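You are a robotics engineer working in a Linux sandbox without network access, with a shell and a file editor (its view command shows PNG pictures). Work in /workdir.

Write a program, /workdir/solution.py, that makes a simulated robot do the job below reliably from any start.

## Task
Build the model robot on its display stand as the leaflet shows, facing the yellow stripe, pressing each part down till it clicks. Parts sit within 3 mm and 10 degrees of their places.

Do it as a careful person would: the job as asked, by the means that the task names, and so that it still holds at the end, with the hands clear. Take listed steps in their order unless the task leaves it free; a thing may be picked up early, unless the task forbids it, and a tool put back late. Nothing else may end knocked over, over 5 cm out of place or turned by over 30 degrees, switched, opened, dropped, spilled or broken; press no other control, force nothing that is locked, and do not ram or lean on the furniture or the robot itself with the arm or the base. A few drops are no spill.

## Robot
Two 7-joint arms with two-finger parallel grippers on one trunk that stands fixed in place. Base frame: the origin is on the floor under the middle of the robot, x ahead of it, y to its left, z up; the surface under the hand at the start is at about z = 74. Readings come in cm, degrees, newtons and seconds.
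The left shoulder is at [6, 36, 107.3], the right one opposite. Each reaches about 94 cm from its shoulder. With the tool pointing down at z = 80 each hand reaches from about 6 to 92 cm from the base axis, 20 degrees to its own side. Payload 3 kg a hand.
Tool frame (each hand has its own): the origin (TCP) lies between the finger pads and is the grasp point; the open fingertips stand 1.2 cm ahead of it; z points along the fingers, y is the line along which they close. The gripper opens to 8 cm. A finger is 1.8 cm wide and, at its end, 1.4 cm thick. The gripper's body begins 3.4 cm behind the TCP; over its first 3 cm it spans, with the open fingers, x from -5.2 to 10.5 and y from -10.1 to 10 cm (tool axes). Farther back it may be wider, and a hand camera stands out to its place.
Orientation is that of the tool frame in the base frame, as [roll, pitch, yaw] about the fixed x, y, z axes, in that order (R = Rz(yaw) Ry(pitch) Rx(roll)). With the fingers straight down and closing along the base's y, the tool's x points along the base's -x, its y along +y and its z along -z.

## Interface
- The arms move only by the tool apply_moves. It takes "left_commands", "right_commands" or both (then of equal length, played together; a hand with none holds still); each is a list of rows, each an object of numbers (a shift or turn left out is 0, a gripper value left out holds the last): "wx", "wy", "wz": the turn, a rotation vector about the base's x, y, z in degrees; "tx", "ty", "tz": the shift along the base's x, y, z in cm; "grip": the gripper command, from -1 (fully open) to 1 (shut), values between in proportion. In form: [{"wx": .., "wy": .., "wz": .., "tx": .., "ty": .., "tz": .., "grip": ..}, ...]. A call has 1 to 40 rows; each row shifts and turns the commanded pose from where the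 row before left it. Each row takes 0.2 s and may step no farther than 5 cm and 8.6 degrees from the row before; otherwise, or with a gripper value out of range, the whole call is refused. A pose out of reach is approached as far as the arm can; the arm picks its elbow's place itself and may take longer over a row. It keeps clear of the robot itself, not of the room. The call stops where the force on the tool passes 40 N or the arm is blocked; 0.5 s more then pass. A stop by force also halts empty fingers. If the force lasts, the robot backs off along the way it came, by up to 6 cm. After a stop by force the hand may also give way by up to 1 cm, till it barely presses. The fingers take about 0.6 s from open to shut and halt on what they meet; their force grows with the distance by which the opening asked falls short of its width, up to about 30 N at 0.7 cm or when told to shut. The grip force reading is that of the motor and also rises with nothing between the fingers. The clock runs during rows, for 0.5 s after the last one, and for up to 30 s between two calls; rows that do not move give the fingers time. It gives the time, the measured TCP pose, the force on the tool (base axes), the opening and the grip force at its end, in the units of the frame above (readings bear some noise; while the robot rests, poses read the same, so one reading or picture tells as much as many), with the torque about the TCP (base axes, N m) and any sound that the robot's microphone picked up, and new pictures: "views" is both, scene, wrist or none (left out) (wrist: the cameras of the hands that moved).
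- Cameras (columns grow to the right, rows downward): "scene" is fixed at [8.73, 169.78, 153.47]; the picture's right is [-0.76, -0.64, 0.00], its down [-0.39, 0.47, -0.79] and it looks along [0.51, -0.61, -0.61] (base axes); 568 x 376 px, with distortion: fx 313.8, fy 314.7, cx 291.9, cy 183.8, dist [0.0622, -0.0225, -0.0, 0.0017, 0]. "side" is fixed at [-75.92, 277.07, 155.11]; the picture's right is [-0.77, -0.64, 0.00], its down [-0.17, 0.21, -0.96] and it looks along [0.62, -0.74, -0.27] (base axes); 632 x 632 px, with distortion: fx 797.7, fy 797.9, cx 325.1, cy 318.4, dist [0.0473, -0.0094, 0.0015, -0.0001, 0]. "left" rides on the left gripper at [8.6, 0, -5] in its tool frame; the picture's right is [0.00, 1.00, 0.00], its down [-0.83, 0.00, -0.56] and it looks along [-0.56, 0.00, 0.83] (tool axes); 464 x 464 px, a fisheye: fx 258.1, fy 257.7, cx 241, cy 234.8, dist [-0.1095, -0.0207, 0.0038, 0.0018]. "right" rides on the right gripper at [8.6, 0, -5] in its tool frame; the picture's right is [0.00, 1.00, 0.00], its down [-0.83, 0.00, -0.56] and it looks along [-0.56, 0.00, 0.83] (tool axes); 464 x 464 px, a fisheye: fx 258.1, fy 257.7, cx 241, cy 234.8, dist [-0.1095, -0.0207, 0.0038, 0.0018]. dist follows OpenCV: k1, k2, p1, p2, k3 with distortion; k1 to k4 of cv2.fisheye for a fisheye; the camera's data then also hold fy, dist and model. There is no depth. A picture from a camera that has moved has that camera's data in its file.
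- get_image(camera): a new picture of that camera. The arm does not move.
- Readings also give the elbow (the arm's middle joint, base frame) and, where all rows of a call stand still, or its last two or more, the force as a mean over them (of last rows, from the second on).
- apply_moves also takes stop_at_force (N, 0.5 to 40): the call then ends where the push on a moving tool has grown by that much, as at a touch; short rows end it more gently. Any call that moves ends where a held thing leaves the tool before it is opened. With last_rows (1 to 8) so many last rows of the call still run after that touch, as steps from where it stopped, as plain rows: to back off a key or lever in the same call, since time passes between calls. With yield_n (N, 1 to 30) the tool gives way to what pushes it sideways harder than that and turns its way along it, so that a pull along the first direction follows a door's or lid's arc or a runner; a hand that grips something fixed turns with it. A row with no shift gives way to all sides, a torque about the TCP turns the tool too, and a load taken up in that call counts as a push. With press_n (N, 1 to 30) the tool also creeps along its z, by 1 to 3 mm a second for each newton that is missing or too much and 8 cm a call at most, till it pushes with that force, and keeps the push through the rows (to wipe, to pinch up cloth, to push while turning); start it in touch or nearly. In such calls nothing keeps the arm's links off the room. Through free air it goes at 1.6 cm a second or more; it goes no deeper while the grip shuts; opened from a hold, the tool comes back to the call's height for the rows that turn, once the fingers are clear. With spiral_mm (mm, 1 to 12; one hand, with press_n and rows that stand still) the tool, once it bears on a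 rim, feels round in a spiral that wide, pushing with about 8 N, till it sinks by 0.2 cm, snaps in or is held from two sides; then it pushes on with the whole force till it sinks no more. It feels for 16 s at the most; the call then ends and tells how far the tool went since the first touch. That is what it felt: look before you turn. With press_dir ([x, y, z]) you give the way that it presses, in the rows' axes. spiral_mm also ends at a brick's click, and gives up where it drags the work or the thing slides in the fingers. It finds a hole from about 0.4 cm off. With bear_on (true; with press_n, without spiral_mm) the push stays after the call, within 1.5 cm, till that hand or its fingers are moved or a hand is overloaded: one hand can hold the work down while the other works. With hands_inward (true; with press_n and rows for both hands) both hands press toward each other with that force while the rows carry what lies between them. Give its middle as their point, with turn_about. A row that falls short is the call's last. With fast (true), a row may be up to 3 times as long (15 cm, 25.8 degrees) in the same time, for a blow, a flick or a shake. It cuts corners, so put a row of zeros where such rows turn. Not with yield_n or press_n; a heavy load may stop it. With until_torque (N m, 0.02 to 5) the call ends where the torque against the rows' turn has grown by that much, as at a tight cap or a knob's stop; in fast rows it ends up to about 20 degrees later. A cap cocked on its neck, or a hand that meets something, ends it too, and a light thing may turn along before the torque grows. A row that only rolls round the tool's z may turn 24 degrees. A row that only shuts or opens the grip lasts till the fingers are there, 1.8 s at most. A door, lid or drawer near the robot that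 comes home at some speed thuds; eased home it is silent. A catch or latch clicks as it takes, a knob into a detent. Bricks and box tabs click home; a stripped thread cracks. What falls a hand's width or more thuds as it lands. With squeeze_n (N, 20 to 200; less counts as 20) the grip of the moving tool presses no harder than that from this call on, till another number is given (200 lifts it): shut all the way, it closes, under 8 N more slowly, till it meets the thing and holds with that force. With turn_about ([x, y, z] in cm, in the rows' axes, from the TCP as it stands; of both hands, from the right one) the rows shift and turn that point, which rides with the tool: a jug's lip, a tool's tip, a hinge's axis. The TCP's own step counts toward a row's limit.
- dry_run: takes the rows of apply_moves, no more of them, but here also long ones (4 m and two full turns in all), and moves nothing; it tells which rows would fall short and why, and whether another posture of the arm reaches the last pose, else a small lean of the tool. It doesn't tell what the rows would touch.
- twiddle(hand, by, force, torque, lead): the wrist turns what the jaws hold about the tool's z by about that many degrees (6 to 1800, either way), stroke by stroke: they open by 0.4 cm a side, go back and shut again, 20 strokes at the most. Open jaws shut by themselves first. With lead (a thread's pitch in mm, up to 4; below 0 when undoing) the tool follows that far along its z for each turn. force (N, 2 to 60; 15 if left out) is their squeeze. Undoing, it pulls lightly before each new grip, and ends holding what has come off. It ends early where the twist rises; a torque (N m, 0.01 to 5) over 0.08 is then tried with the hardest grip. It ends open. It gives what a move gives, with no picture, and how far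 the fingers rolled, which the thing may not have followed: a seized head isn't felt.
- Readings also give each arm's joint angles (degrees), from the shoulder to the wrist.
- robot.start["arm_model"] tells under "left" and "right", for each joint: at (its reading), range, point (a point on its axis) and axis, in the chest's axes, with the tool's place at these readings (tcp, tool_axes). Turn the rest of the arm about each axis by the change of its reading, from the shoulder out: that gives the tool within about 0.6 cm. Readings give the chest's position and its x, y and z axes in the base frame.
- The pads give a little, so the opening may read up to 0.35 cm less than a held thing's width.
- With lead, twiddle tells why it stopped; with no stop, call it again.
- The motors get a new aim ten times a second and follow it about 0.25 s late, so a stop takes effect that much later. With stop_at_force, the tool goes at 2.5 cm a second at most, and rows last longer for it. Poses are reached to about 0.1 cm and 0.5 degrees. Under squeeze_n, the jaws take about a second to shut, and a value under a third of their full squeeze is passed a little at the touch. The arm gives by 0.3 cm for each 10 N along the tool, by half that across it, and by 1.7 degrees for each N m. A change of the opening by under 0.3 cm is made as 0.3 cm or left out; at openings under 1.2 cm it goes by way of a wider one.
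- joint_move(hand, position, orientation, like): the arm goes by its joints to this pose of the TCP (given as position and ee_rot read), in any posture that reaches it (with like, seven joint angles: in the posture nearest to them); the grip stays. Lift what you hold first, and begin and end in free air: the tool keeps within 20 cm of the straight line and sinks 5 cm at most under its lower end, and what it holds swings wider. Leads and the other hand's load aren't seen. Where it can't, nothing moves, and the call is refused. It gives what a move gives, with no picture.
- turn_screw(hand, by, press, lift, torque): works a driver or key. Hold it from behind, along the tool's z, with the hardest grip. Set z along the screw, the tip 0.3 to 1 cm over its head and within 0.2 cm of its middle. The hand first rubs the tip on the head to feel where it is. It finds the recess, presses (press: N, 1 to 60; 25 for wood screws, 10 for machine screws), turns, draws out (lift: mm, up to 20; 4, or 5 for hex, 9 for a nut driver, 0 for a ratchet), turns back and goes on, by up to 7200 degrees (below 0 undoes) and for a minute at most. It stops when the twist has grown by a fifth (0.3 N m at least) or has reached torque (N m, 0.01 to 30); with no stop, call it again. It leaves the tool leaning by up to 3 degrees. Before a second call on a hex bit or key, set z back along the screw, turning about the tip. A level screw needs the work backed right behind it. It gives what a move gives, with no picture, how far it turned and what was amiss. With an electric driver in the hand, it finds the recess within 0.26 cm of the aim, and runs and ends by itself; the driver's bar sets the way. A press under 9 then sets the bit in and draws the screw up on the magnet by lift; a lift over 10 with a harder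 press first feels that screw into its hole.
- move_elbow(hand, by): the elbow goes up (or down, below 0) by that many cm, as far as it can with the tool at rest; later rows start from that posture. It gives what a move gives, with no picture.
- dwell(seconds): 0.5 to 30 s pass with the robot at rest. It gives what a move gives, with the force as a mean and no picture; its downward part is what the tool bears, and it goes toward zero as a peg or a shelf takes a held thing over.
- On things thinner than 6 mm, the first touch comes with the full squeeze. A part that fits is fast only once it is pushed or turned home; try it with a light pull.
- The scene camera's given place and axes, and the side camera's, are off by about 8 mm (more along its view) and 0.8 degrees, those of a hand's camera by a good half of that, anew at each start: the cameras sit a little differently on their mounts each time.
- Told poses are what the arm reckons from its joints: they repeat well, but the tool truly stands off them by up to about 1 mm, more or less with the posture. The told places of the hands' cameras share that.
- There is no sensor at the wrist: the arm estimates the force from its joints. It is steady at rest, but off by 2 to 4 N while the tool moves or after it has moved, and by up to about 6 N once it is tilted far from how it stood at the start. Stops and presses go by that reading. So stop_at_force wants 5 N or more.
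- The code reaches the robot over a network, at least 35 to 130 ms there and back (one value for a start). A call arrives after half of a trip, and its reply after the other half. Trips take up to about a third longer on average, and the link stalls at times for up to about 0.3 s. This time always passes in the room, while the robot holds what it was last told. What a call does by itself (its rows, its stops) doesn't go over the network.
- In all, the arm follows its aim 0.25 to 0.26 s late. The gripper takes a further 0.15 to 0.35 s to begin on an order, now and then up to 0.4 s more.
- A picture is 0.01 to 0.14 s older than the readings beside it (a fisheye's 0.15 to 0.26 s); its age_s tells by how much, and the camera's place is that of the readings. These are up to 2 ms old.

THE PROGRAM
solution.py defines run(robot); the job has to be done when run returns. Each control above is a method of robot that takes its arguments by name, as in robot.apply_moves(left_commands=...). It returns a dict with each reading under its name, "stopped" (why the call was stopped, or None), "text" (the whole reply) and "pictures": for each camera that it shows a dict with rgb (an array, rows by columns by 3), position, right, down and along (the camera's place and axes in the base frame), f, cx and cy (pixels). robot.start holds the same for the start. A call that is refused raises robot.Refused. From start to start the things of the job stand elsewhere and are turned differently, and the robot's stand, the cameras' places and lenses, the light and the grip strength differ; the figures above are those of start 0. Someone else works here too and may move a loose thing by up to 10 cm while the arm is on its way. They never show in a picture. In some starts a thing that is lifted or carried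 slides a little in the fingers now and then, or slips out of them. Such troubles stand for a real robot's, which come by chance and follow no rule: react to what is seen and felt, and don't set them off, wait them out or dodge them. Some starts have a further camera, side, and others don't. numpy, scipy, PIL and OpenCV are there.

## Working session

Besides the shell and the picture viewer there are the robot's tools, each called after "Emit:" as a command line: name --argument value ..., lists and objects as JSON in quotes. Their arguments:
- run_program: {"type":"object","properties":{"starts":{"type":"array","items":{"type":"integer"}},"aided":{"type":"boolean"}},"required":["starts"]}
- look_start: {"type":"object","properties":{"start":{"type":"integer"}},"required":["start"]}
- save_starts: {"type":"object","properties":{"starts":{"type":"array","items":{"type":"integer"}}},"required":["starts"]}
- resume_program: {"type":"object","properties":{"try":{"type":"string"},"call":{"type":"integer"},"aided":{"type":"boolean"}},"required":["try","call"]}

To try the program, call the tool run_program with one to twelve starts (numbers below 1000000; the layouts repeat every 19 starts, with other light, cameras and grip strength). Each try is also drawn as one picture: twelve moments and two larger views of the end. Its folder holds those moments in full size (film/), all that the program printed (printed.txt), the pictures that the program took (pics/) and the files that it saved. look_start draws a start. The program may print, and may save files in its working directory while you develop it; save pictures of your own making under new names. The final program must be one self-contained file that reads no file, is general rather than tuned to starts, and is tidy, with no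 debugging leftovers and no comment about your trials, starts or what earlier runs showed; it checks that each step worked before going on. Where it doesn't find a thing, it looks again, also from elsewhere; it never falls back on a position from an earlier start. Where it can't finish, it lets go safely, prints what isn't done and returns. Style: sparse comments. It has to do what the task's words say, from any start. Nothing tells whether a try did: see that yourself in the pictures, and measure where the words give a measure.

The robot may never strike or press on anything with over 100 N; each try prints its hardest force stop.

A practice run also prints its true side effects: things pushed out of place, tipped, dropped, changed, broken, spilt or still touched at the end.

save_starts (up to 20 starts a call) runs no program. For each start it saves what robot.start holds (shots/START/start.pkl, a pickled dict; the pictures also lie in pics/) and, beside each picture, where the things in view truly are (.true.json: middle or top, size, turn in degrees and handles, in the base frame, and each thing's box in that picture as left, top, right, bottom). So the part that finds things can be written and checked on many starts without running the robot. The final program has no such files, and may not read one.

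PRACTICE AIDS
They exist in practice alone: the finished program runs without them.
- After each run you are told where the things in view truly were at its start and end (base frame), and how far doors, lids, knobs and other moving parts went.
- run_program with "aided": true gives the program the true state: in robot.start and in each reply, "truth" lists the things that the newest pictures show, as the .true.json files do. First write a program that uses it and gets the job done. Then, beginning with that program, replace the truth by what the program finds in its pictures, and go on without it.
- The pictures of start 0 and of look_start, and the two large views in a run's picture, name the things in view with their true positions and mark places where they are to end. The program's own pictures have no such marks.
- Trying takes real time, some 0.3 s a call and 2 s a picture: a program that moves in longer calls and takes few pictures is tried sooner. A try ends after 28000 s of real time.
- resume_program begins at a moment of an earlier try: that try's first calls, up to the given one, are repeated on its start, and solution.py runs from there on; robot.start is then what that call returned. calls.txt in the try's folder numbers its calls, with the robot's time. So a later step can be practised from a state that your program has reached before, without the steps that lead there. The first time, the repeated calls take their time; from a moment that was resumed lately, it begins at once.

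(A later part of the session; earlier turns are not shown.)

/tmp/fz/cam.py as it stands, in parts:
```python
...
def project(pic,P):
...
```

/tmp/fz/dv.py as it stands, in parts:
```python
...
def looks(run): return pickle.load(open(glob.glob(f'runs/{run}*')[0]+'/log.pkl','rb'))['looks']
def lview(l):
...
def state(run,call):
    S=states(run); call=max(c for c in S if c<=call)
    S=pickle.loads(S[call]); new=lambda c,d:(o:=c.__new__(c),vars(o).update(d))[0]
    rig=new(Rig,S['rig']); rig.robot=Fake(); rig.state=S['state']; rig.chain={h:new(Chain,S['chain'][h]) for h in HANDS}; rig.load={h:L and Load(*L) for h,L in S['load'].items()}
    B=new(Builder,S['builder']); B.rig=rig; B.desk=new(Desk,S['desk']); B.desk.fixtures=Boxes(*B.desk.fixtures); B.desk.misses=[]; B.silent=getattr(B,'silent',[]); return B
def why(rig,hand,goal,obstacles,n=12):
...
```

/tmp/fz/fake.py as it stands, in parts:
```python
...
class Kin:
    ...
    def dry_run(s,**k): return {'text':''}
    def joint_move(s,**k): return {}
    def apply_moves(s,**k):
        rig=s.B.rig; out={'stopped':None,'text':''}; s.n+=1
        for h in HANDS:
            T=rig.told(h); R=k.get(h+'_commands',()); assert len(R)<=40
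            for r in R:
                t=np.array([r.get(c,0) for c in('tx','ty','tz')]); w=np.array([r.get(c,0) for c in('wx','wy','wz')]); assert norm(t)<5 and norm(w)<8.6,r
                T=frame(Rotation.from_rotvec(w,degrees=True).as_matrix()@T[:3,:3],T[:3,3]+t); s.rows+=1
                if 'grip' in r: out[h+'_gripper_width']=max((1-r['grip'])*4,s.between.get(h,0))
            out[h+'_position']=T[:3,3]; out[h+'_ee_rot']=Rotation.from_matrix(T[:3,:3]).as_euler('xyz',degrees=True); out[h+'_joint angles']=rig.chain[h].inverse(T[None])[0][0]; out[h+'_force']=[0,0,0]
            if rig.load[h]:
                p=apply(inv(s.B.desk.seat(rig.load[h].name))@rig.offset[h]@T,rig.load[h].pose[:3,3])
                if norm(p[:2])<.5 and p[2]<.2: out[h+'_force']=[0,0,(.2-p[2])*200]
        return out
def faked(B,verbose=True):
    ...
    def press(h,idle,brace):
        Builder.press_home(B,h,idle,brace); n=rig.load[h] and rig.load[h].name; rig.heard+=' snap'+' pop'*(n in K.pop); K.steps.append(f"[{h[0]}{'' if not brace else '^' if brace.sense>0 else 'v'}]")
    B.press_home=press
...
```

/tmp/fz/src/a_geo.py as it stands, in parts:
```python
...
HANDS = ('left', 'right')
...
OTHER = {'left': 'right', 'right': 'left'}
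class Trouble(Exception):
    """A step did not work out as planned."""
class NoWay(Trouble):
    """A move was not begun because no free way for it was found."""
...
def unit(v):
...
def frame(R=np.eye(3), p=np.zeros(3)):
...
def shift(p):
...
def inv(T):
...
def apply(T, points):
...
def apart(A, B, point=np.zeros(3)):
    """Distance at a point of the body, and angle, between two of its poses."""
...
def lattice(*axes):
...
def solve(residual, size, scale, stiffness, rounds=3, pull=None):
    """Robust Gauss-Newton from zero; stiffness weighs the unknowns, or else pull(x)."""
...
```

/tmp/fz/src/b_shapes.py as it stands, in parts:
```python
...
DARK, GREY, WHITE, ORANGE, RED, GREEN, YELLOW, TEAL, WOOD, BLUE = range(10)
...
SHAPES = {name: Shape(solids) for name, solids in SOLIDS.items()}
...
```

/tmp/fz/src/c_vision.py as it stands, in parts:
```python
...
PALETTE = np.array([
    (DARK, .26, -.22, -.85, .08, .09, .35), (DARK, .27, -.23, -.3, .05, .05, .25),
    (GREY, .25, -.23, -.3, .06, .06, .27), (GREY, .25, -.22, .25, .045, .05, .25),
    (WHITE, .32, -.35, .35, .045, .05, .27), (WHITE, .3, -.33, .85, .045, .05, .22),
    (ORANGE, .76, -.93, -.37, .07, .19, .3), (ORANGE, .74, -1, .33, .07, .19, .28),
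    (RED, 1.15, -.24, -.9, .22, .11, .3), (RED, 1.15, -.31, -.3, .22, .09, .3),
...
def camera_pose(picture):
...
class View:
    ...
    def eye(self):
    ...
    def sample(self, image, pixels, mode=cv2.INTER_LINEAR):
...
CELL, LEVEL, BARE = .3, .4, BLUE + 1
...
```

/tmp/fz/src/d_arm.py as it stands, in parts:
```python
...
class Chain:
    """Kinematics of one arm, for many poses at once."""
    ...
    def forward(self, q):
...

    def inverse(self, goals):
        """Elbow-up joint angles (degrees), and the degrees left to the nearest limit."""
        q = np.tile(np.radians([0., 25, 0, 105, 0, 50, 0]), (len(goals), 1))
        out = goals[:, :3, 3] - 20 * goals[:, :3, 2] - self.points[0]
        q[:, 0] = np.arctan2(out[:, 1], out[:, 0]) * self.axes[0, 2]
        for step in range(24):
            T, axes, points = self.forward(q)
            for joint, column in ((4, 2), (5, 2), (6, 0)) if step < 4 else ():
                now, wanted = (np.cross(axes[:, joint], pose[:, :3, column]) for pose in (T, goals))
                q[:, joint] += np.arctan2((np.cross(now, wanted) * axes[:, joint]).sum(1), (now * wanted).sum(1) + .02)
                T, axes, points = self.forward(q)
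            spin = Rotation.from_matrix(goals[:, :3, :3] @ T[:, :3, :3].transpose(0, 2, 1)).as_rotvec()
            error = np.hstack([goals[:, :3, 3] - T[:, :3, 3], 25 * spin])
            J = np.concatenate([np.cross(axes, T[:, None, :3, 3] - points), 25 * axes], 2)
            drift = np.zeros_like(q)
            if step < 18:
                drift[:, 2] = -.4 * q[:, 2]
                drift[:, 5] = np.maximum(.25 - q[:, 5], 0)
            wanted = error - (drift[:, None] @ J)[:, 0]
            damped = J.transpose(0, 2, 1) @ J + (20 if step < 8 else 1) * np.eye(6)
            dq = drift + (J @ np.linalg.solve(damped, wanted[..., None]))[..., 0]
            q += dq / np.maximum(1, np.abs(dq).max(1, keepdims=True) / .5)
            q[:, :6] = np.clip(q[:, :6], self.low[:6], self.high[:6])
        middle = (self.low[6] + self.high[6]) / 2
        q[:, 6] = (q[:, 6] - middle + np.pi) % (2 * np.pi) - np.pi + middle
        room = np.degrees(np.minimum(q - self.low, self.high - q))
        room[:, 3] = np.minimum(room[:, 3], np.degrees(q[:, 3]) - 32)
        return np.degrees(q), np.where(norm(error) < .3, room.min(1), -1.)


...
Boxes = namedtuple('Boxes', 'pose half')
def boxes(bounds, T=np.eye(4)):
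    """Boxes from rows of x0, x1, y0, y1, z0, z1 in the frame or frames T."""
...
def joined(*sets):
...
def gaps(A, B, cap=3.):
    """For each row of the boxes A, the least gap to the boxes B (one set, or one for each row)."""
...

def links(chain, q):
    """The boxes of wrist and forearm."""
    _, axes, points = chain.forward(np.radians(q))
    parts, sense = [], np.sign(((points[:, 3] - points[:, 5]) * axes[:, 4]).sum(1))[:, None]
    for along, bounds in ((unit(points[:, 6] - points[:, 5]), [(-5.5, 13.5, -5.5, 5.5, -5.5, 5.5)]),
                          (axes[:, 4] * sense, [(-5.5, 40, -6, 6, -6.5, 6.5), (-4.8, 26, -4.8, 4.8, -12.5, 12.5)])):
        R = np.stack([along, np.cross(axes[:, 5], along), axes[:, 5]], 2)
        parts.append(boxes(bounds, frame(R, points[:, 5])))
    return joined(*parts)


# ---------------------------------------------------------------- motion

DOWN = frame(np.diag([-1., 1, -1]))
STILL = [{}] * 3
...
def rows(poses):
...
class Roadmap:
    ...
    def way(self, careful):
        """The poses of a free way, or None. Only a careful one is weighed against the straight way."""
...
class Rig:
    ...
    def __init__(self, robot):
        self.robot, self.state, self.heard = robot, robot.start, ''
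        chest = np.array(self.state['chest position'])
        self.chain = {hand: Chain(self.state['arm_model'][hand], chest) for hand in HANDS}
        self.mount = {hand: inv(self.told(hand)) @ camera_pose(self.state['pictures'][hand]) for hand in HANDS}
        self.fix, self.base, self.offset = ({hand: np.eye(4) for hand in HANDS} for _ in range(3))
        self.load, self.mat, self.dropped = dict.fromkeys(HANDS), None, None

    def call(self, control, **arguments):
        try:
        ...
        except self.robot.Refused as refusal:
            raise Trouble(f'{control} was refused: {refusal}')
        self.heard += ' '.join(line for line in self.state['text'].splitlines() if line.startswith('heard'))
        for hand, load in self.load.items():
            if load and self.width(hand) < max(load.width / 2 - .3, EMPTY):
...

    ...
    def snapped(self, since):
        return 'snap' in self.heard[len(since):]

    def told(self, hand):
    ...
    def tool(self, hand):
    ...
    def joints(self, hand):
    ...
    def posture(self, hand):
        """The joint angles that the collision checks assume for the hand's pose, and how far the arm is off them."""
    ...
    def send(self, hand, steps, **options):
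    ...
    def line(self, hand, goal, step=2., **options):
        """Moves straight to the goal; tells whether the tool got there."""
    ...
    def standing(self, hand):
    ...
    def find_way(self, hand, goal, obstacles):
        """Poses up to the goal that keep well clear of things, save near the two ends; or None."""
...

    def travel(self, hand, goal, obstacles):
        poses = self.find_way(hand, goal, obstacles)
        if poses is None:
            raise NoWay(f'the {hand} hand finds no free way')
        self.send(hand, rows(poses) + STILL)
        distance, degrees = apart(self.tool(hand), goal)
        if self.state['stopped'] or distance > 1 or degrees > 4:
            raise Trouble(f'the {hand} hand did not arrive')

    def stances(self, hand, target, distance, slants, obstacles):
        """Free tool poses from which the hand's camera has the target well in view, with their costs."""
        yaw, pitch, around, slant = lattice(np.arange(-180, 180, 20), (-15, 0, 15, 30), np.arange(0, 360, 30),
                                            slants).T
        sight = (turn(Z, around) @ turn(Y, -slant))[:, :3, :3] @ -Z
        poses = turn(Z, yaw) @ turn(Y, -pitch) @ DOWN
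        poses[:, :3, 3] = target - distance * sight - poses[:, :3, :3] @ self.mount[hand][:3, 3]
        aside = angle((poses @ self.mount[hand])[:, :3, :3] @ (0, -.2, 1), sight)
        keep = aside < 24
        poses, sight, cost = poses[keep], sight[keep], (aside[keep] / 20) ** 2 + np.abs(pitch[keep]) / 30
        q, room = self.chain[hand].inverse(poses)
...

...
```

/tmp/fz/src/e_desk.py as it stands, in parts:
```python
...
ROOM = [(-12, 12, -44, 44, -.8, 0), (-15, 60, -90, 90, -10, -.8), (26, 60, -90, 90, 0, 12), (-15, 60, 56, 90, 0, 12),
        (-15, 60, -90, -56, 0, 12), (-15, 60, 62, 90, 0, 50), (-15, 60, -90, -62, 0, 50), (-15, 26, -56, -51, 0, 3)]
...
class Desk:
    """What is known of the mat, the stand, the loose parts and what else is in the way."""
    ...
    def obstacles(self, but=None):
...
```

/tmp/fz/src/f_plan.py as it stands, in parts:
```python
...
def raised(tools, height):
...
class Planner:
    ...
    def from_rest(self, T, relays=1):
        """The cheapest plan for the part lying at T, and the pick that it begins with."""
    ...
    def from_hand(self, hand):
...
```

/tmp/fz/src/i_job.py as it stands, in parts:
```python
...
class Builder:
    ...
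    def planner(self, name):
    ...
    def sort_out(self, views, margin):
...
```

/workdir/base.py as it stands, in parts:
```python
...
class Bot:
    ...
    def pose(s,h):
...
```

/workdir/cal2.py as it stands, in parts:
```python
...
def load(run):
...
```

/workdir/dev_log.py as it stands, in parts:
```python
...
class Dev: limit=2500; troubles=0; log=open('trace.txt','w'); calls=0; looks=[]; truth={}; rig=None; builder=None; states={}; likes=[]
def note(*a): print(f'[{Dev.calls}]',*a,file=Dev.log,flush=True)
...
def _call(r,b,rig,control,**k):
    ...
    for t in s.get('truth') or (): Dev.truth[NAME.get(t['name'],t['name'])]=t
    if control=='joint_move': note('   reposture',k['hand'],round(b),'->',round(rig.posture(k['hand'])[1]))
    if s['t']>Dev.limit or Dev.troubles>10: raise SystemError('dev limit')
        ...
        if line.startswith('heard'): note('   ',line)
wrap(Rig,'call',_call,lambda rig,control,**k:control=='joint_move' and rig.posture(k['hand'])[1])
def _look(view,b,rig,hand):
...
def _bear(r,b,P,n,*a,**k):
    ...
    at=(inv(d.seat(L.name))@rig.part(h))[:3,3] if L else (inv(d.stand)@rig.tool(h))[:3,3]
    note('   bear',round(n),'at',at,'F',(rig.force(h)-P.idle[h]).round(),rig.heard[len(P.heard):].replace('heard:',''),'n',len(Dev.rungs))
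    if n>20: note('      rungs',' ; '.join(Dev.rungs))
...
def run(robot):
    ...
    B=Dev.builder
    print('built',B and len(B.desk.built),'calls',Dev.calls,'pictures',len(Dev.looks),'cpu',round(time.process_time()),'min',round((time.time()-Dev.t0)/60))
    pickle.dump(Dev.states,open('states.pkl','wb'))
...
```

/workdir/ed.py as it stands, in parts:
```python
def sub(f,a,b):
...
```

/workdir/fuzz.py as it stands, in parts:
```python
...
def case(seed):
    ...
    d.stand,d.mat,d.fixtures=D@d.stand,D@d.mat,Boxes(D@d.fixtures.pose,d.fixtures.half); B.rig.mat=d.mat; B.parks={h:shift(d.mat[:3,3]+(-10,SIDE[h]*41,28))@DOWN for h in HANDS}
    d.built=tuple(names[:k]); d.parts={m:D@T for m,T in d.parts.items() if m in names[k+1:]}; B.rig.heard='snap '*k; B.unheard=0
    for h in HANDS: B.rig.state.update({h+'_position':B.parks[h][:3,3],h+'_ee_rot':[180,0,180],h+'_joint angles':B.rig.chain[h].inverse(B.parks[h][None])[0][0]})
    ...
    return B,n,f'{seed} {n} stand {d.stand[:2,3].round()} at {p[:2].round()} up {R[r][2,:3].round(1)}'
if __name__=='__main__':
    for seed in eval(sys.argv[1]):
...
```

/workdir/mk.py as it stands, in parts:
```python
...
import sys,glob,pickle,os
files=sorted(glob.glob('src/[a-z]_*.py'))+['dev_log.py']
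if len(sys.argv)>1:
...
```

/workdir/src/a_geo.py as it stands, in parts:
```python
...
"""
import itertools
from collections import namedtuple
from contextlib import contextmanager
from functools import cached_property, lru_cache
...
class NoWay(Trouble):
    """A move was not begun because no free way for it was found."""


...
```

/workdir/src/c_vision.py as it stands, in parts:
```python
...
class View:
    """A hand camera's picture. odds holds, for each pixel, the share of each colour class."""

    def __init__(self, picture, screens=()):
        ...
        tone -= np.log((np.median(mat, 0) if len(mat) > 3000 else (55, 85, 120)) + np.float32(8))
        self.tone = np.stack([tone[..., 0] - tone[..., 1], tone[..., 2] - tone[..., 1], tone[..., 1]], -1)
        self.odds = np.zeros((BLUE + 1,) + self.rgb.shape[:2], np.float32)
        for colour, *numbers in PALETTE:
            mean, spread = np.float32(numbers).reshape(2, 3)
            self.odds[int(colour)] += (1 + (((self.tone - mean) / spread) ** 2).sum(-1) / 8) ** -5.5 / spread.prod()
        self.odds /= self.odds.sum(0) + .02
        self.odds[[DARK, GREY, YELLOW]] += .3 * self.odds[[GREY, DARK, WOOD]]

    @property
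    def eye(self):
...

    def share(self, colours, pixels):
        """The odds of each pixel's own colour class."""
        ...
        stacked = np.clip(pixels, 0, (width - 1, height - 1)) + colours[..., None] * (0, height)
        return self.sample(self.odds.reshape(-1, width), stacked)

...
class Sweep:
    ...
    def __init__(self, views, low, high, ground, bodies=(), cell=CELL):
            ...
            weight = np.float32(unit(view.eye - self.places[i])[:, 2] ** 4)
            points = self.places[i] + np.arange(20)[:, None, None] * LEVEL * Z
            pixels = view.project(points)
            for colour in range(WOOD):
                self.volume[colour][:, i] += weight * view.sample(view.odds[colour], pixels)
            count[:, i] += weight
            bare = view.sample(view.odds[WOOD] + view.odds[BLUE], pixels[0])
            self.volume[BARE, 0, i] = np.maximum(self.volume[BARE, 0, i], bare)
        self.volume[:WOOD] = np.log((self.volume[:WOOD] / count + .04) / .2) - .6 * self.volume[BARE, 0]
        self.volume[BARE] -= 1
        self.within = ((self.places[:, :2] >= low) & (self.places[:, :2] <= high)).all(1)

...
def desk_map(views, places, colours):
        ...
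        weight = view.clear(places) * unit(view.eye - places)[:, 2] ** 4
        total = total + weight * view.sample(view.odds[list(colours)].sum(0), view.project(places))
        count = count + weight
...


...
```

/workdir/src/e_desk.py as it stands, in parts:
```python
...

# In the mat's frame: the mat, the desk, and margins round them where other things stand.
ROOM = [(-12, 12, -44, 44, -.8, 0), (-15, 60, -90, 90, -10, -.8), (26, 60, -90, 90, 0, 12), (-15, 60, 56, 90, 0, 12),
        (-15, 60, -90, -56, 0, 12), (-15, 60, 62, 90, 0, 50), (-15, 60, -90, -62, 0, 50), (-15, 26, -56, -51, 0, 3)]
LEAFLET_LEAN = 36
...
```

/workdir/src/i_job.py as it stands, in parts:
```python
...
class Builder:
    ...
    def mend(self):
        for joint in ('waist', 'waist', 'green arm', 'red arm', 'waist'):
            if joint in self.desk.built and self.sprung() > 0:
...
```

```bash
cd /workdir && export OMP_NUM_THREADS=1 && cat > d54.py <<'E'
from dv import *
import re
out=[]
for run in sys.argv[2:]:
    L=looks(run); calls=[int(m) for m in re.findall(r'\[(\d+)\] +(?:hand_over|lay)',open(f'runs/{run}/trace.txt').read())]
    for c in calls:
        B=state(run,c); rig=B.rig; h=next(h for h in HANDS if rig.load[h]); plan=B.planner(rig.load[h].name).from_hand(h)
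        if plan.step not in('pass','lay'): continue
        W=rig.find_way(h,raised(plan.tool,3*(plan.step=='lay')),B.desk.obstacles()); l=next(l for l in L if l['call']>c)
        if W is not None and apart(l['tools'][h],W[-1])[0]<1: out.append((run,c,h,vars(rig.chain[h]),rig.joints(h),inv(rig.offset[h])@W,l['joints'][h]))
pickle.dump(out,open(sys.argv[1],'wb')); print(len(out))
E
python3 d54.py /tmp/ik0.pkl 021_start62 021_start65 021_start66 & python3 d54.py /tmp/ik1.pkl 021_start69 021_start77 021_start78; wait
cat > d55.py <<'E'
from dv import *
D=pickle.load(open('/tmp/ik0.pkl','rb'))+pickle.load(open('/tmp/ik1.pkl','rb'))
def follow(c,q,W,w=np.ones(7)):
    q=np.radians(q)[None]
    for G in np.repeat(W,2,0):
        T,axes,points=c.forward(q); e=np.r_[G[:3,3]-T[0,:3,3],25*Rotation.from_matrix(G[:3,:3]@T[0,:3,:3].T).as_rotvec()]
        J=np.concatenate([np.cross(axes,T[:,None,:3,3]-points),25*axes],2)[0]*w[:,None]
        q=np.clip(q+w*(J@np.linalg.solve(J.T@J+np.eye(6),e)),c.low,c.high)
    return np.degrees(q[0])
if __name__=='__main__':
  for run,call,h,v,q0,W,q1 in D:
    c=Chain.__new__(Chain); vars(c).update(v); p=follow(c,q0,W); u=c.inverse(W[-1:])[0][0]
    print(run[-2:],call,h[0],'real',q1.round(),'minnorm off',np.abs(p-q1).max().round(),'usual off',np.abs(u-q1).max().round(), p.round() if np.abs(p-q1).max()>12 else '')
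  print(np.degrees(c.low),np.degrees(c.high))
E
python3 d55.py
```

```text
26
21
62 67 r real [ -23.   62.   45.   87.   10.   39. -111.] minnorm off 0.0 usual off 49.0 
62 136 r real [-19.  56.  31.  93.  64.  58.  42.] minnorm off 1.0 usual off 31.0 
62 293 l real [-20.  48.  24.  98.  54.  56.  18.] minnorm off 0.0 usual off 24.0 
62 367 r real [ 54.  53. -44.  95.  43.  56.  -6.] minnorm off 1.0 usual off 44.0 
62 516 l real [  21.   62.   25.   65.  -26.   58. -132.] minnorm off 1.0 usual off 27.0 
62 593 r real [ -51.   67.   60.  102.    9.   43. -121.] minnorm off 1.0 usual off 60.0 
62 788 l real [ -25.   48.   42.  107.  -46.   43. -138.] minnorm off 1.0 usual off 46.0 
62 815 r real [-60.  82.  73. 102.   1.  49. -57.] minnorm off 1.0 usual off 75.0 
62 900 r real [ -36.   52.   44.  103.   19.   40. -124.] minnorm off 2.0 usual off 44.0 
62 1007 r real [-51.  62.  58. 100.  32.  54.  14.] minnorm off 2.0 usual off 58.0 
65 97 r real [ -65.   47.   61.  136.   10.   27. -110.] minnorm off 5.0 usual off 64.0 
65 161 l real [  -4.   30.   32.  127.   41.   19. -105.] minnorm off 0.0 usual off 32.0 
65 318 l real [-52.  39.  62. 136.  30.  24. -40.] minnorm off 1.0 usual off 62.0 
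65 466 r real [  68.   44.  -24.   95. -141.   14.   47.] minnorm off 3.0 usual off 24.0 
65 547 r real [ -20.   24.   26.  137.  -27.   24. -151.] minnorm off 1.0 usual off 30.0 
65 634 r real [ -42.   38.   46.  128.   -4.   38. -117.] minnorm off 2.0 usual off 48.0 
65 711 r real [ -38.   26.   31.  137.  -34.   24. -127.] minnorm off 0.0 usual off 36.0 
65 884 r real [ -59.   20.   43.  138.   40.   49. -169.] minnorm off 0.0 usual off 43.0 
65 1003 r real [-15.  36.  -2. 106.  37.  90.  -5.] minnorm off 0.0 usual off 2.0 
66 67 l real [ 13.  59.  35.  88.  -9.  23. -53.] minnorm off 1.0 usual off 55.0 
66 151 l real [-30.  43.  43. 123. -18.   6. -88.] minnorm off 1.0 usual off 86.0 
66 356 l real [-33.  40.  28. 118.  55.  54.  36.] minnorm off 0.0 usual off 28.0 
66 496 r real [ 21.  54.  25. 101.  -7. -12.  52.] minnorm off 1.0 usual off 108.0 
66 535 r real [  9.  61.  34.  87. -53.   1. -80.] minnorm off 0.0 usual off 133.0 
66 1068 r real [ -61.   58.   62.  116.   -8.   39. -124.] minnorm off 0.0 usual off 65.0 
66 1156 r real [ -65.   65.   67.  115.  -20.   40. -131.] minnorm off 1.0 usual off 77.0 
69 117 r real [-4. 65. 49. 90. 42. 21. 66.] minnorm off 1.0 usual off 49.0 
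69 273 l real [-11.  42.  11. 107.  66.  60.  37.] minnorm off 1.0 usual off 11.0 
69 419 l real [-22.  45.  29. 102.  37.  44. -30.] minnorm off 1.0 usual off 29.0 
69 563 r real [ 24.  51.  19.  87. -21.  41. -28.] minnorm off 1.0 usual off 22.0 
69 770 r real [-10.  41.   3. 105.  83.  93.  48.] minnorm off 1.0 usual off 3.0 
69 883 r real [-9. 55.  7. 79. 50. 99.  9.] minnorm off 1.0 usual off 7.0 
77 68 l real [ 17.  43.  23. 111. -36.   2. -23.] minnorm off 1.0 usual off 98.0 
77 312 l real [ -51.   31.   43.  132.   38.   40. -149.] minnorm off 1.0 usual off 43.0 
77 372 r real [ -12.   50.   43.   92.  -19.   77. -144.] minnorm off 1.0 usual off 43.0 
77 460 r real [  34.   52.   15.   94.  -21.    7. -119.] minnorm off 2.0 usual off 53.0 
77 581 r real [ -15.   38.   29.  116.  -30.   30. -133.] minnorm off 1.0 usual off 35.0 
77 832 r real [ -24.   31.   25.  121.   63.   56. -126.] minnorm off 2.0 usual off 25.0 
77 929 r real [ -42.   45.   49.  110.    8.   60. -152.] minnorm off 1.0 usual off 49.0 
78 65 r real [-2. 45.  8. 97. 69. 61. 44.] minnorm off 2.0 usual off 8.0 
78 128 l real [ -10.   36.   25.  113.   29.   32. -106.] minnorm off 0.0 usual off 25.0 
78 289 l real [ -52.   52.   53.  114.    9.   37. -122.] minnorm off 1.0 usual off 53.0 
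78 417 r real [19. 59. 29. 90. 12. -6. 29.] minnorm off 1.0 usual off 74.0 
78 562 r real [-3. 49. 21. 90. -2. 52. 52.] minnorm off 0.0 usual off 21.0 
78 673 r real [-35.  71.  51.  80.  29.  91.  28.] minnorm off 1.0 usual off 51.0 
78 876 r real [ -39.   73.   69.   87.  -39.   67. -120.] minnorm off 1.0 usual off 70.0 
78 961 r real [ -49.   84.   76.   79.  -36.   82. -115.] minnorm off 18.0 usual off 76.0 [ -51.   99.   92.   78.  -54.   92. -108.]
[-164.  -99. -164.    6. -164.  -33. -209.] [164.  99. 164. 174. 164. 179. 119.]
```

```bash
cd /workdir && export OMP_NUM_THREADS=1 && cat > d56.py <<'E'
from dv import *
S=pickle.load(open('shots/0/start.pkl','rb')); ims=[]
for cam in('side','scene'):
    P=S['pictures'][cam]; k=1.5 if cam=='side' else 948/376; im=cv2.resize(P['rgb'],None,fx=k,fy=k,interpolation=cv2.INTER_CUBIC); C=camera_pose(P)
    def pr(p):
        l=apply(inv(C),p); return cv2.projectPoints(l,np.zeros(3),np.zeros(3),np.array([[P['f'],0,P['cx']],[0,P['fy'],P['cy']],[0,0,1.]]),np.array(P['dist'],float))[0][:,0]*k
    def box(T,h,col):
        s=lattice(*[(-1,1)]*3); q=pr(apply(T,s*h)).astype(int)
        for i in range(8):
            for j in range(i):
                if np.abs(s[i]-s[j]).sum()==2: cv2.line(im,tuple(q[i].tolist()),tuple(q[j].tolist()),col,1,cv2.LINE_AA)
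    for h in HANDS:
        c=Chain(S['arm_model'][h],np.array(S['chest position'])); q=np.array(S[h+'_joint angles'])[None]; L=links(c,q); print(h,c.forward(np.radians(q))[1][0,5])
        box(L.pose[0,2],L.half[0,2],(255,0,255))
    R=boxes(ROOM[5:7],shift([63.5,0,74.8]))
    for T,h in zip(*R): box(T,h,(0,255,0))
    ims.append(im)
cv2.imwrite('v/a.png',np.hstack([ims[0][100:800],ims[1][:700,350:1150]])[...,::-1])
E
python3 d56.py; python3 tab.py 0 | grep -i "board\|stand" | head -3
```

```text
left [0.08 1.   0.  ]
right [-0.11  0.99 -0.  ]
left [0.08 1.   0.  ]
right [-0.11  0.99 -0.  ]
```

View /workdir/v/a.png

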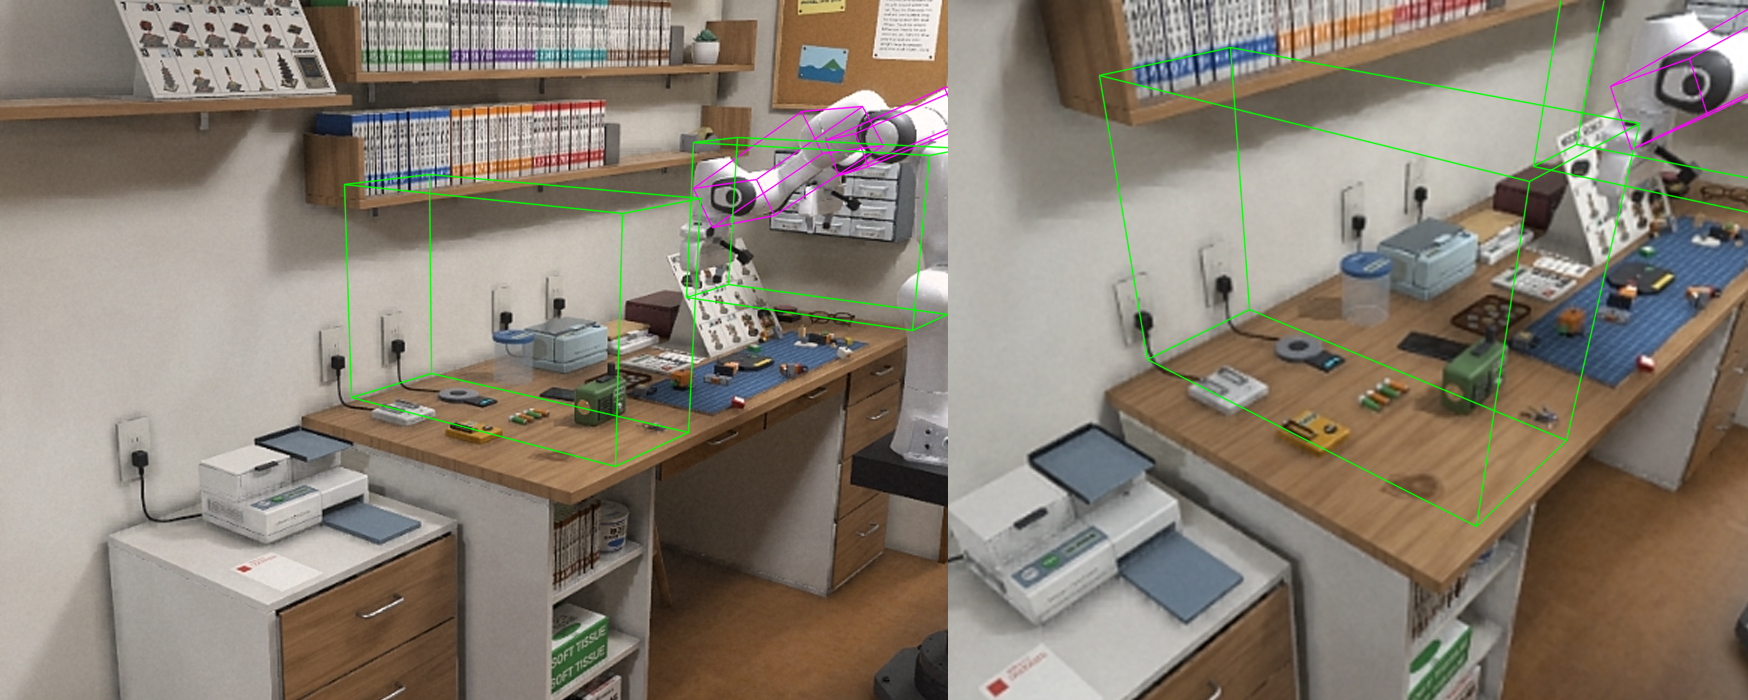

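```bash
cd /workdir && export OMP_NUM_THREADS=1 && cat > d57.py <<'E'
from dv import *
import json
for f in glob.glob('shots/0/pics/*side*.true.json'):
    J=json.load(open(f)); J=J if isinstance(J,list) else J.get('things',J)
    for t in J:
        if any(k in t['name'] for k in('drawer','cabinet','shelf','radio','desk')): print({k:v for k,v in t.items() if k!='box'})
S=pickle.load(open('shots/0/start.pkl','rb')); P=S['pictures']['side']; k=4; im=cv2.resize(P['rgb'],None,fx=k,fy=k,interpolation=cv2.INTER_CUBIC); C=camera_pose(P)
def pr(p):
    l=apply(inv(C),np.array(p,float)+(63.5,0,0)); return (cv2.projectPoints(l,np.zeros(3),np.zeros(3),np.array([[P['f'],0,P['cx']],[0,P['fy'],P['cy']],[0,0,1.]]),np.array(P['dist'],float))[0][:,0]*k).astype(np.int32)
for y,c in((-70,(255,0,0)),(-78,(0,255,0)),(-86,(0,0,255))): cv2.polylines(im,[pr([(-15,y,74),(55,y,74),(55,y,160)])],False,c,1)
cv2.polylines(im,[pr([(-12,-44,74.8),(12,-44,74.8),(12,44,74.8),(-12,44,74.8)])],True,(255,255,0),1)
for z in(102.4,108.3,114.2): cv2.circle(im,tuple(pr([(-.4,-70.4,z)])[0].tolist()),3,(255,0,255))
cv2.imwrite('v/a.png',im[350:1450,1500:,::-1])
E
python3 d57.py | cut -c1-260
```

```text
(no output)
```

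View /workdir/v/a.png

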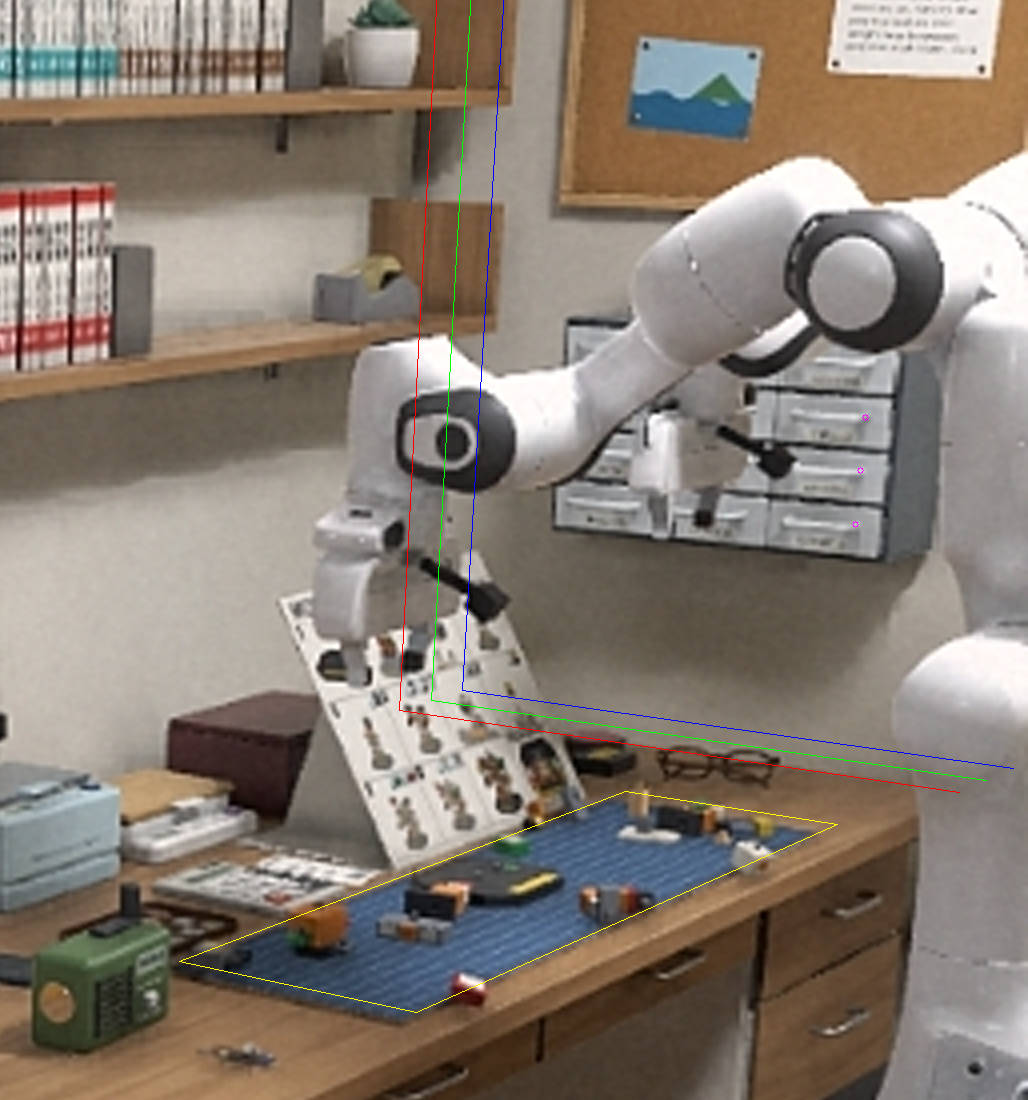

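```bash
cd /workdir && export OMP_NUM_THREADS=1 && python3 - <<'E'
from ed import sub
sub('d','''    def inverse(self, goals):''','''    def errors(self, q, goals):
        """How far the tool is off its goals, and how each joint moves it."""
        T, axes, points = self.forward(q)
        spin = Rotation.from_matrix(goals[:, :3, :3] @ T[:, :3, :3].transpose(0, 2, 1)).as_rotvec()
        return (np.hstack([goals[:, :3, 3] - T[:, :3, 3], 25 * spin]),
                np.concatenate([np.cross(axes, T[:, None, :3, 3] - points), 25 * axes], 2))

    def follow(self, q, poses):
        """The joint angles that the arm comes to along a way, as it takes the least steps from q on."""
        q, found = np.radians(q), []
        for goal in np.repeat(poses, 2, 0):
            (error,), (J,) = self.errors(q[None], goal[None])
            q = np.clip(q + J @ np.linalg.solve(J.T @ J + np.eye(6), error), self.low, self.high)
            found.append(q)
        return np.degrees(found[1::2])

    def inverse(self, goals):''')
sub('d','''            T, axes, points = self.forward(q)
            for joint, column in ((4, 2), (5, 2), (6, 0)) if step < 4 else ():
                now,''','''            for joint, column in ((4, 2), (5, 2), (6, 0)) if step < 4 else ():
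                T, axes, _ = self.forward(q)
                now,''')
sub('d','''                T, axes, points = self.forward(q)
            spin = Rotation.from_matrix(goals[:, :3, :3] @ T[:, :3, :3].transpose(0, 2, 1)).as_rotvec()
            error = np.hstack([goals[:, :3, 3] - T[:, :3, 3], 25 * spin])
            J = np.concatenate([np.cross(axes, T[:, None, :3, 3] - points), 25 * axes], 2)
''','''            error, J = self.errors(q, goals)
''')
s=open('src/d_arm.py').read()
a=s.index('def links('); b=s.index("# ---------------------------------------------------------------- motion")
s=s[:a]+'''def links(chain, q):
    """The boxes of wrist, forearm and elbow."""
    _, axes, points = chain.forward(np.radians(q))
    parts, forearm = [], axes[:, 4] * np.sign(((points[:, 3] - points[:, 5]) * axes[:, 4]).sum(1))[:, None]
    for joint, along, bounds in ((5, unit(points[:, 6] - points[:, 5]), [(-5.5, 13.5, -5.5, 5.5, -5.5, 5.5)]),
                                 (5, forearm, [(-5.5, 40, -6, 6, -6.5, 6.5), (-4.8, 26, -4.8, 4.8, 0, 13)]),
                                 (3, forearm, [(-6, 6, -6, 6, -11, 11)])):
        R = np.stack([along, np.cross(axes[:, joint], along), axes[:, joint]], 2)
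        parts.append(boxes(bounds, frame(R, points[:, joint])))
    return joined(*parts)


'''+s[b:]
a=s.index('    def travel('); b=s.index("    def stances(")
s=s[:a]+'''    def travel(self, hand, goal, obstacles):
        """Goes to the goal by a free way. The elbow drifts as it goes, and is raised again where things are near."""
        poses, chain = self.find_way(hand, goal, obstacles), self.chain[hand]
        obstacles = joined(obstacles, self.standing(OTHER[hand]))
        for _ in range(3 if poses is not None else 0):
            gap = gaps(links(chain, chain.follow(self.joints(hand), poses)), obstacles, 6.)
            blocked = gap < min(gap[0] - .1, .3)
            last = max(blocked.argmax() - 3, 0) if blocked.any() else len(poses) - 1
            self.send(hand, rows(poses[:last + 1]) + STILL)
            distance, degrees = apart(self.tool(hand), poses[last])
            if self.state['stopped'] or distance > 1 or degrees > 4:
                raise Trouble(f'the {hand} hand did not arrive')
            if gap[last:].min() < 5 and self.posture(hand)[1] > 15:
                self.call('move_elbow', hand=hand, by=30)
            if not blocked.any():
                return
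        raise NoWay(f'the {hand} hand finds no free way')

'''+s[b:]
open('src/d_arm.py','w').write(s)
sub('a','"""A move was not begun because no free way for it was found."""','"""No free way for a move was found."""')
sub('e','''# In the mat's frame: the mat, the desk, and margins round them where other things stand.
ROOM = [(-12, 12, -44, 44, -.8, 0), (-15, 60, -90, 90, -10, -.8), (26, 60, -90, 90, 0, 12), (-15, 60, 56, 90, 0, 12),
        (-15, 60, -90, -56, 0, 12), (-15, 60, 62, 90, 0, 50), (-15, 60, -90, -62, 0, 50), (-15, 26, -56, -51, 0, 3)]''',
'''# In the mat's frame: the mat, the desk, margins round them where other things stand, the wall and its cabinet.
ROOM = [(-12, 12, -44, 44, -.8, 0), (-15, 60, -90, 90, -10, -.8), (26, 60, -90, 90, 0, 12), (-15, 60, 56, 90, 0, 14),
        (-15, 60, -90, -56, 0, 12), (-15, 26, -56, -51, 0, 3), (-99, 60, -90, -75, 0, 90), (-10, 60, -90, -61, 20, 52)]''')
# sounds
sub('a','import itertools\n','import itertools\nimport re\n')
sub('d',"robot, robot.start, ''","robot, robot.start, ()")
sub('d',"""        self.heard += ' '.join(line for line in self.state['text'].splitlines() if line.startswith('heard'))
""","""        for sounds in re.findall('^heard.*', self.state['text'], re.MULTILINE):
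            self.heard += tuple(re.findall('snap|pop', sounds))
""")
sub('d','''        return 'snap' in self.heard[len(since):]
''','''        """Whether a joint has clicked home since then, other than one that had just come apart."""
        sounds = self.heard[len(since):]
        return sounds[:1] == ('snap',) or sounds.count('snap') > sounds.count('pop')
''')
sub('i',"""        for joint in ('waist', 'waist', 'green arm', 'red arm', 'waist'):""","""        for joint in ('waist', self.desk.built[-1], 'waist', 'green arm', 'red arm', 'waist'):""")
sub('dev_log.py',"rig.heard[len(P.heard):].replace('heard:','')","', '.join(rig.heard[len(P.heard):])")
sub('dev_log.py',"B.silent=getattr(B,'silent',[]); return B","B.silent=getattr(B,'silent',[]); rig.heard=tuple(re.findall('snap|pop',str(rig.heard))); return B")
sub('dv.py',"B.silent=getattr(B,'silent',[]); return B","B.silent=getattr(B,'silent',[]); rig.heard=tuple(re.findall('snap|pop',str(rig.heard))); B.desk.fixtures=joined(boxes(ROOM,B.desk.mat),Boxes(*(a[8:] for a in B.desk.fixtures))); return B")
sub('dev_log.py',"    if control=='joint_move': note('   reposture',k['hand'],round(b),'->',round(rig.posture(k['hand'])[1]))","    if control=='move_elbow': note('   elbow',k['hand'],round(b[0]),'->',round(rig.posture(k['hand'])[1]),'tool',np.round(apart(b[1],rig.told(k['hand'])),2),f\"{s['t']-b[2]:.0f}s\")")
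sub('dev_log.py',"control=='joint_move' and rig.posture(k['hand'])[1])","control=='move_elbow' and (rig.posture(k['hand'])[1],rig.told(k['hand']),rig.state['t']))")
sub('dev_log.py',"'min',round((time.time()-Dev.t0)/60))","'min',round((time.time()-Dev.t0)/60),'MB',__import__('resource').getrusage(0).ru_maxrss//1024)")
sub('fake.py',"rig.heard+=' snap'+' pop'*(n in K.pop)","rig.heard+=('snap',)+('pop',)*(n in K.pop)")
sub('fuzz.py',"B.rig.heard='snap '*k","B.rig.heard=('snap',)*k")
sub('fake.py',"    def joint_move(s,**k): return {}\n","""    def joint_move(s,hand,**k): return {hand+'_joint angles':s.B.rig.posture(hand)[0]}
    def move_elbow(s,hand,by): s.steps.append('e'); return s.joint_move(hand)
""")
sub('fake.py',"T=rig.told(h); R=","T=rig.told(h); W=[T]; R=")
sub('fake.py',"s.rows+=1\n","s.rows+=1; W.append(T)\n")
sub('fake.py',"rig.chain[h].inverse(T[None])[0][0]; out","rig.chain[h].follow(rig.joints(h),np.array(W))[-1]; out")
# memory
sub('c','''        self.tone = np.stack([tone[..., 0] - tone[..., 1], tone[..., 2] - tone[..., 1], tone[..., 1]], -1)
        self.odds = np.zeros((BLUE + 1,) + self.rgb.shape[:2], np.float32)
        for colour, *numbers in PALETTE:
            mean, spread = np.float32(numbers).reshape(2, 3)
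            self.odds[int(colour)] += (1 + (((self.tone - mean) / spread) ** 2).sum(-1) / 8) ** -5.5 / spread.prod()
        self.odds /= self.odds.sum(0) + .02
        self.odds[[DARK, GREY, YELLOW]] += .3 * self.odds[[GREY, DARK, WOOD]]
''','''        tone = np.stack([tone[..., 0] - tone[..., 1], tone[..., 2] - tone[..., 1], tone[..., 1]], -1)
        odds = np.zeros((BLUE + 1,) + self.rgb.shape[:2], np.float32)
        for colour, *numbers in PALETTE:
            mean, spread = np.float32(numbers).reshape(2, 3)
            odds[int(colour)] += (1 + (((tone - mean) / spread) ** 2).sum(-1) / 8) ** -5.5 / spread.prod()
        odds /= odds.sum(0) + .02
        odds[[DARK, GREY, YELLOW]] += .3 * odds[[GREY, DARK, WOOD]]
        self.percent = np.uint8(100 * odds + .5)
''')
sub('c','''"""A hand camera's picture. odds holds, for each pixel, the share of each colour class."""''','''"""A hand camera's picture. percent holds, for each pixel, the share of each colour class."""''')
sub('c','''    def share(self, colours, pixels):''','''    def odds(self, colours, pixels):
        """The odds that the pixels have one of these colours."""
        return sum(self.sample(self.percent[colour], pixels) / np.float32(100) for colour in colours)

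    def share(self, colours, pixels):''')
sub('c',"return self.sample(self.odds.reshape(-1, width), stacked)","return self.sample(self.percent.reshape(-1, width), stacked) / 100")
sub('c',"weight * view.sample(view.odds[colour], pixels)","weight * view.odds([colour], pixels)")
sub('c','''            bare = view.sample(view.odds[WOOD] + view.odds[BLUE], pixels[0])
            self.volume[BARE, 0, i] = np.maximum(self.volume[BARE, 0, i], bare)
        self.volume[:WOOD] = np.log((self.volume[:WOOD] / count + .04) / .2) - .6 * self.volume[BARE, 0]
''','''            self.volume[BARE, 0, i] = np.maximum(self.volume[BARE, 0, i], view.odds([WOOD, BLUE], pixels[0]))
        for layer in self.volume[:WOOD]:
            layer[:] = np.log((layer / count + .04) / .2) - .6 * self.volume[BARE, 0]
''')
sub('c','''            points = self.places[i] + np.arange(20)[:, None, None] * LEVEL * Z
            pixels = view.project(points)
''','''            pixels = np.float32([view.project(self.places[i] + level * LEVEL * Z) for level in range(20)])
''')
sub('c',"view.sample(view.odds[list(colours)].sum(0), view.project(places))","view.odds(colours, view.project(places))")
E
grep -n "odds\[" src/*.py | grep view; cat > d58.py <<'E'
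from dv import *
import resource
M=lambda:resource.getrusage(0).ru_maxrss//1024
L=pickle.load(open(f'/tmp/first{sys.argv[1]}.pkl','rb')); print('base',M()); V=[lview(l) for l in L]; print('views',M()); B=state('021_start'+sys.argv[1],49)
d=Desk(V,B.desk.mat,B.desk.stand); print('desk',M()); old=B.desk.parts; B.desk=d; t=time.time(); B.sort_out(V,0); print('search',M(),round(time.time()-t),[round(float(apart(old[n],d.parts[n],SHAPES[n].middle)[0]),1) for n in old])
del V
for n in('green arm','mallet','beacon'): B.planner(n).from_rest(d.parts[n]); print(n,M())
E
python3 -c "
from dv import *
for s in('62','66'): pickle.dump(looks('021_start'+s)[1:15],open(f'/tmp/first{s}.pkl','wb'))"; python3 d58.py 62 & python3 fake.py 021_start78; wait
```

```text
green leg hand_over e [l] 5s 212 | red leg hand_over [r] 4s 224 | waist [l] 2s 144 | chest [l] 2s 114 | backpack hand_over [r] 5s 274 | green arm [rv] 8s 260 | red arm hand_over [lv] 10s 372 | head hand_over [l] 7s 315 | beacon lay [r] 27s 319 | base 93
views 193
desk 193
green guard [rv] 8s 260 | red guard [lv] poke:waist [r] 10s 367 | mallet hand_over [l^] 27s 358 | shield hand_over e [l^] 14s 400 | [] 0Traceback (most recent call last):
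  File "/workdir/d58.py", line 5, in <module>
    d=Desk(V,B.desk.mat,B.desk.stand); print('desk',M()); old=B.desk.parts; B.desk=d; t=time.time(); B.sort_out(V,0); print('search',M(),round(time.time()-t),[round(float(apart(old[n],d.parts[n],SHAPES[n].middle)[0]),1) for n in old])
                                                                                                                                                                                        ~~~~~~~^^^
KeyError: 'green arm'
```

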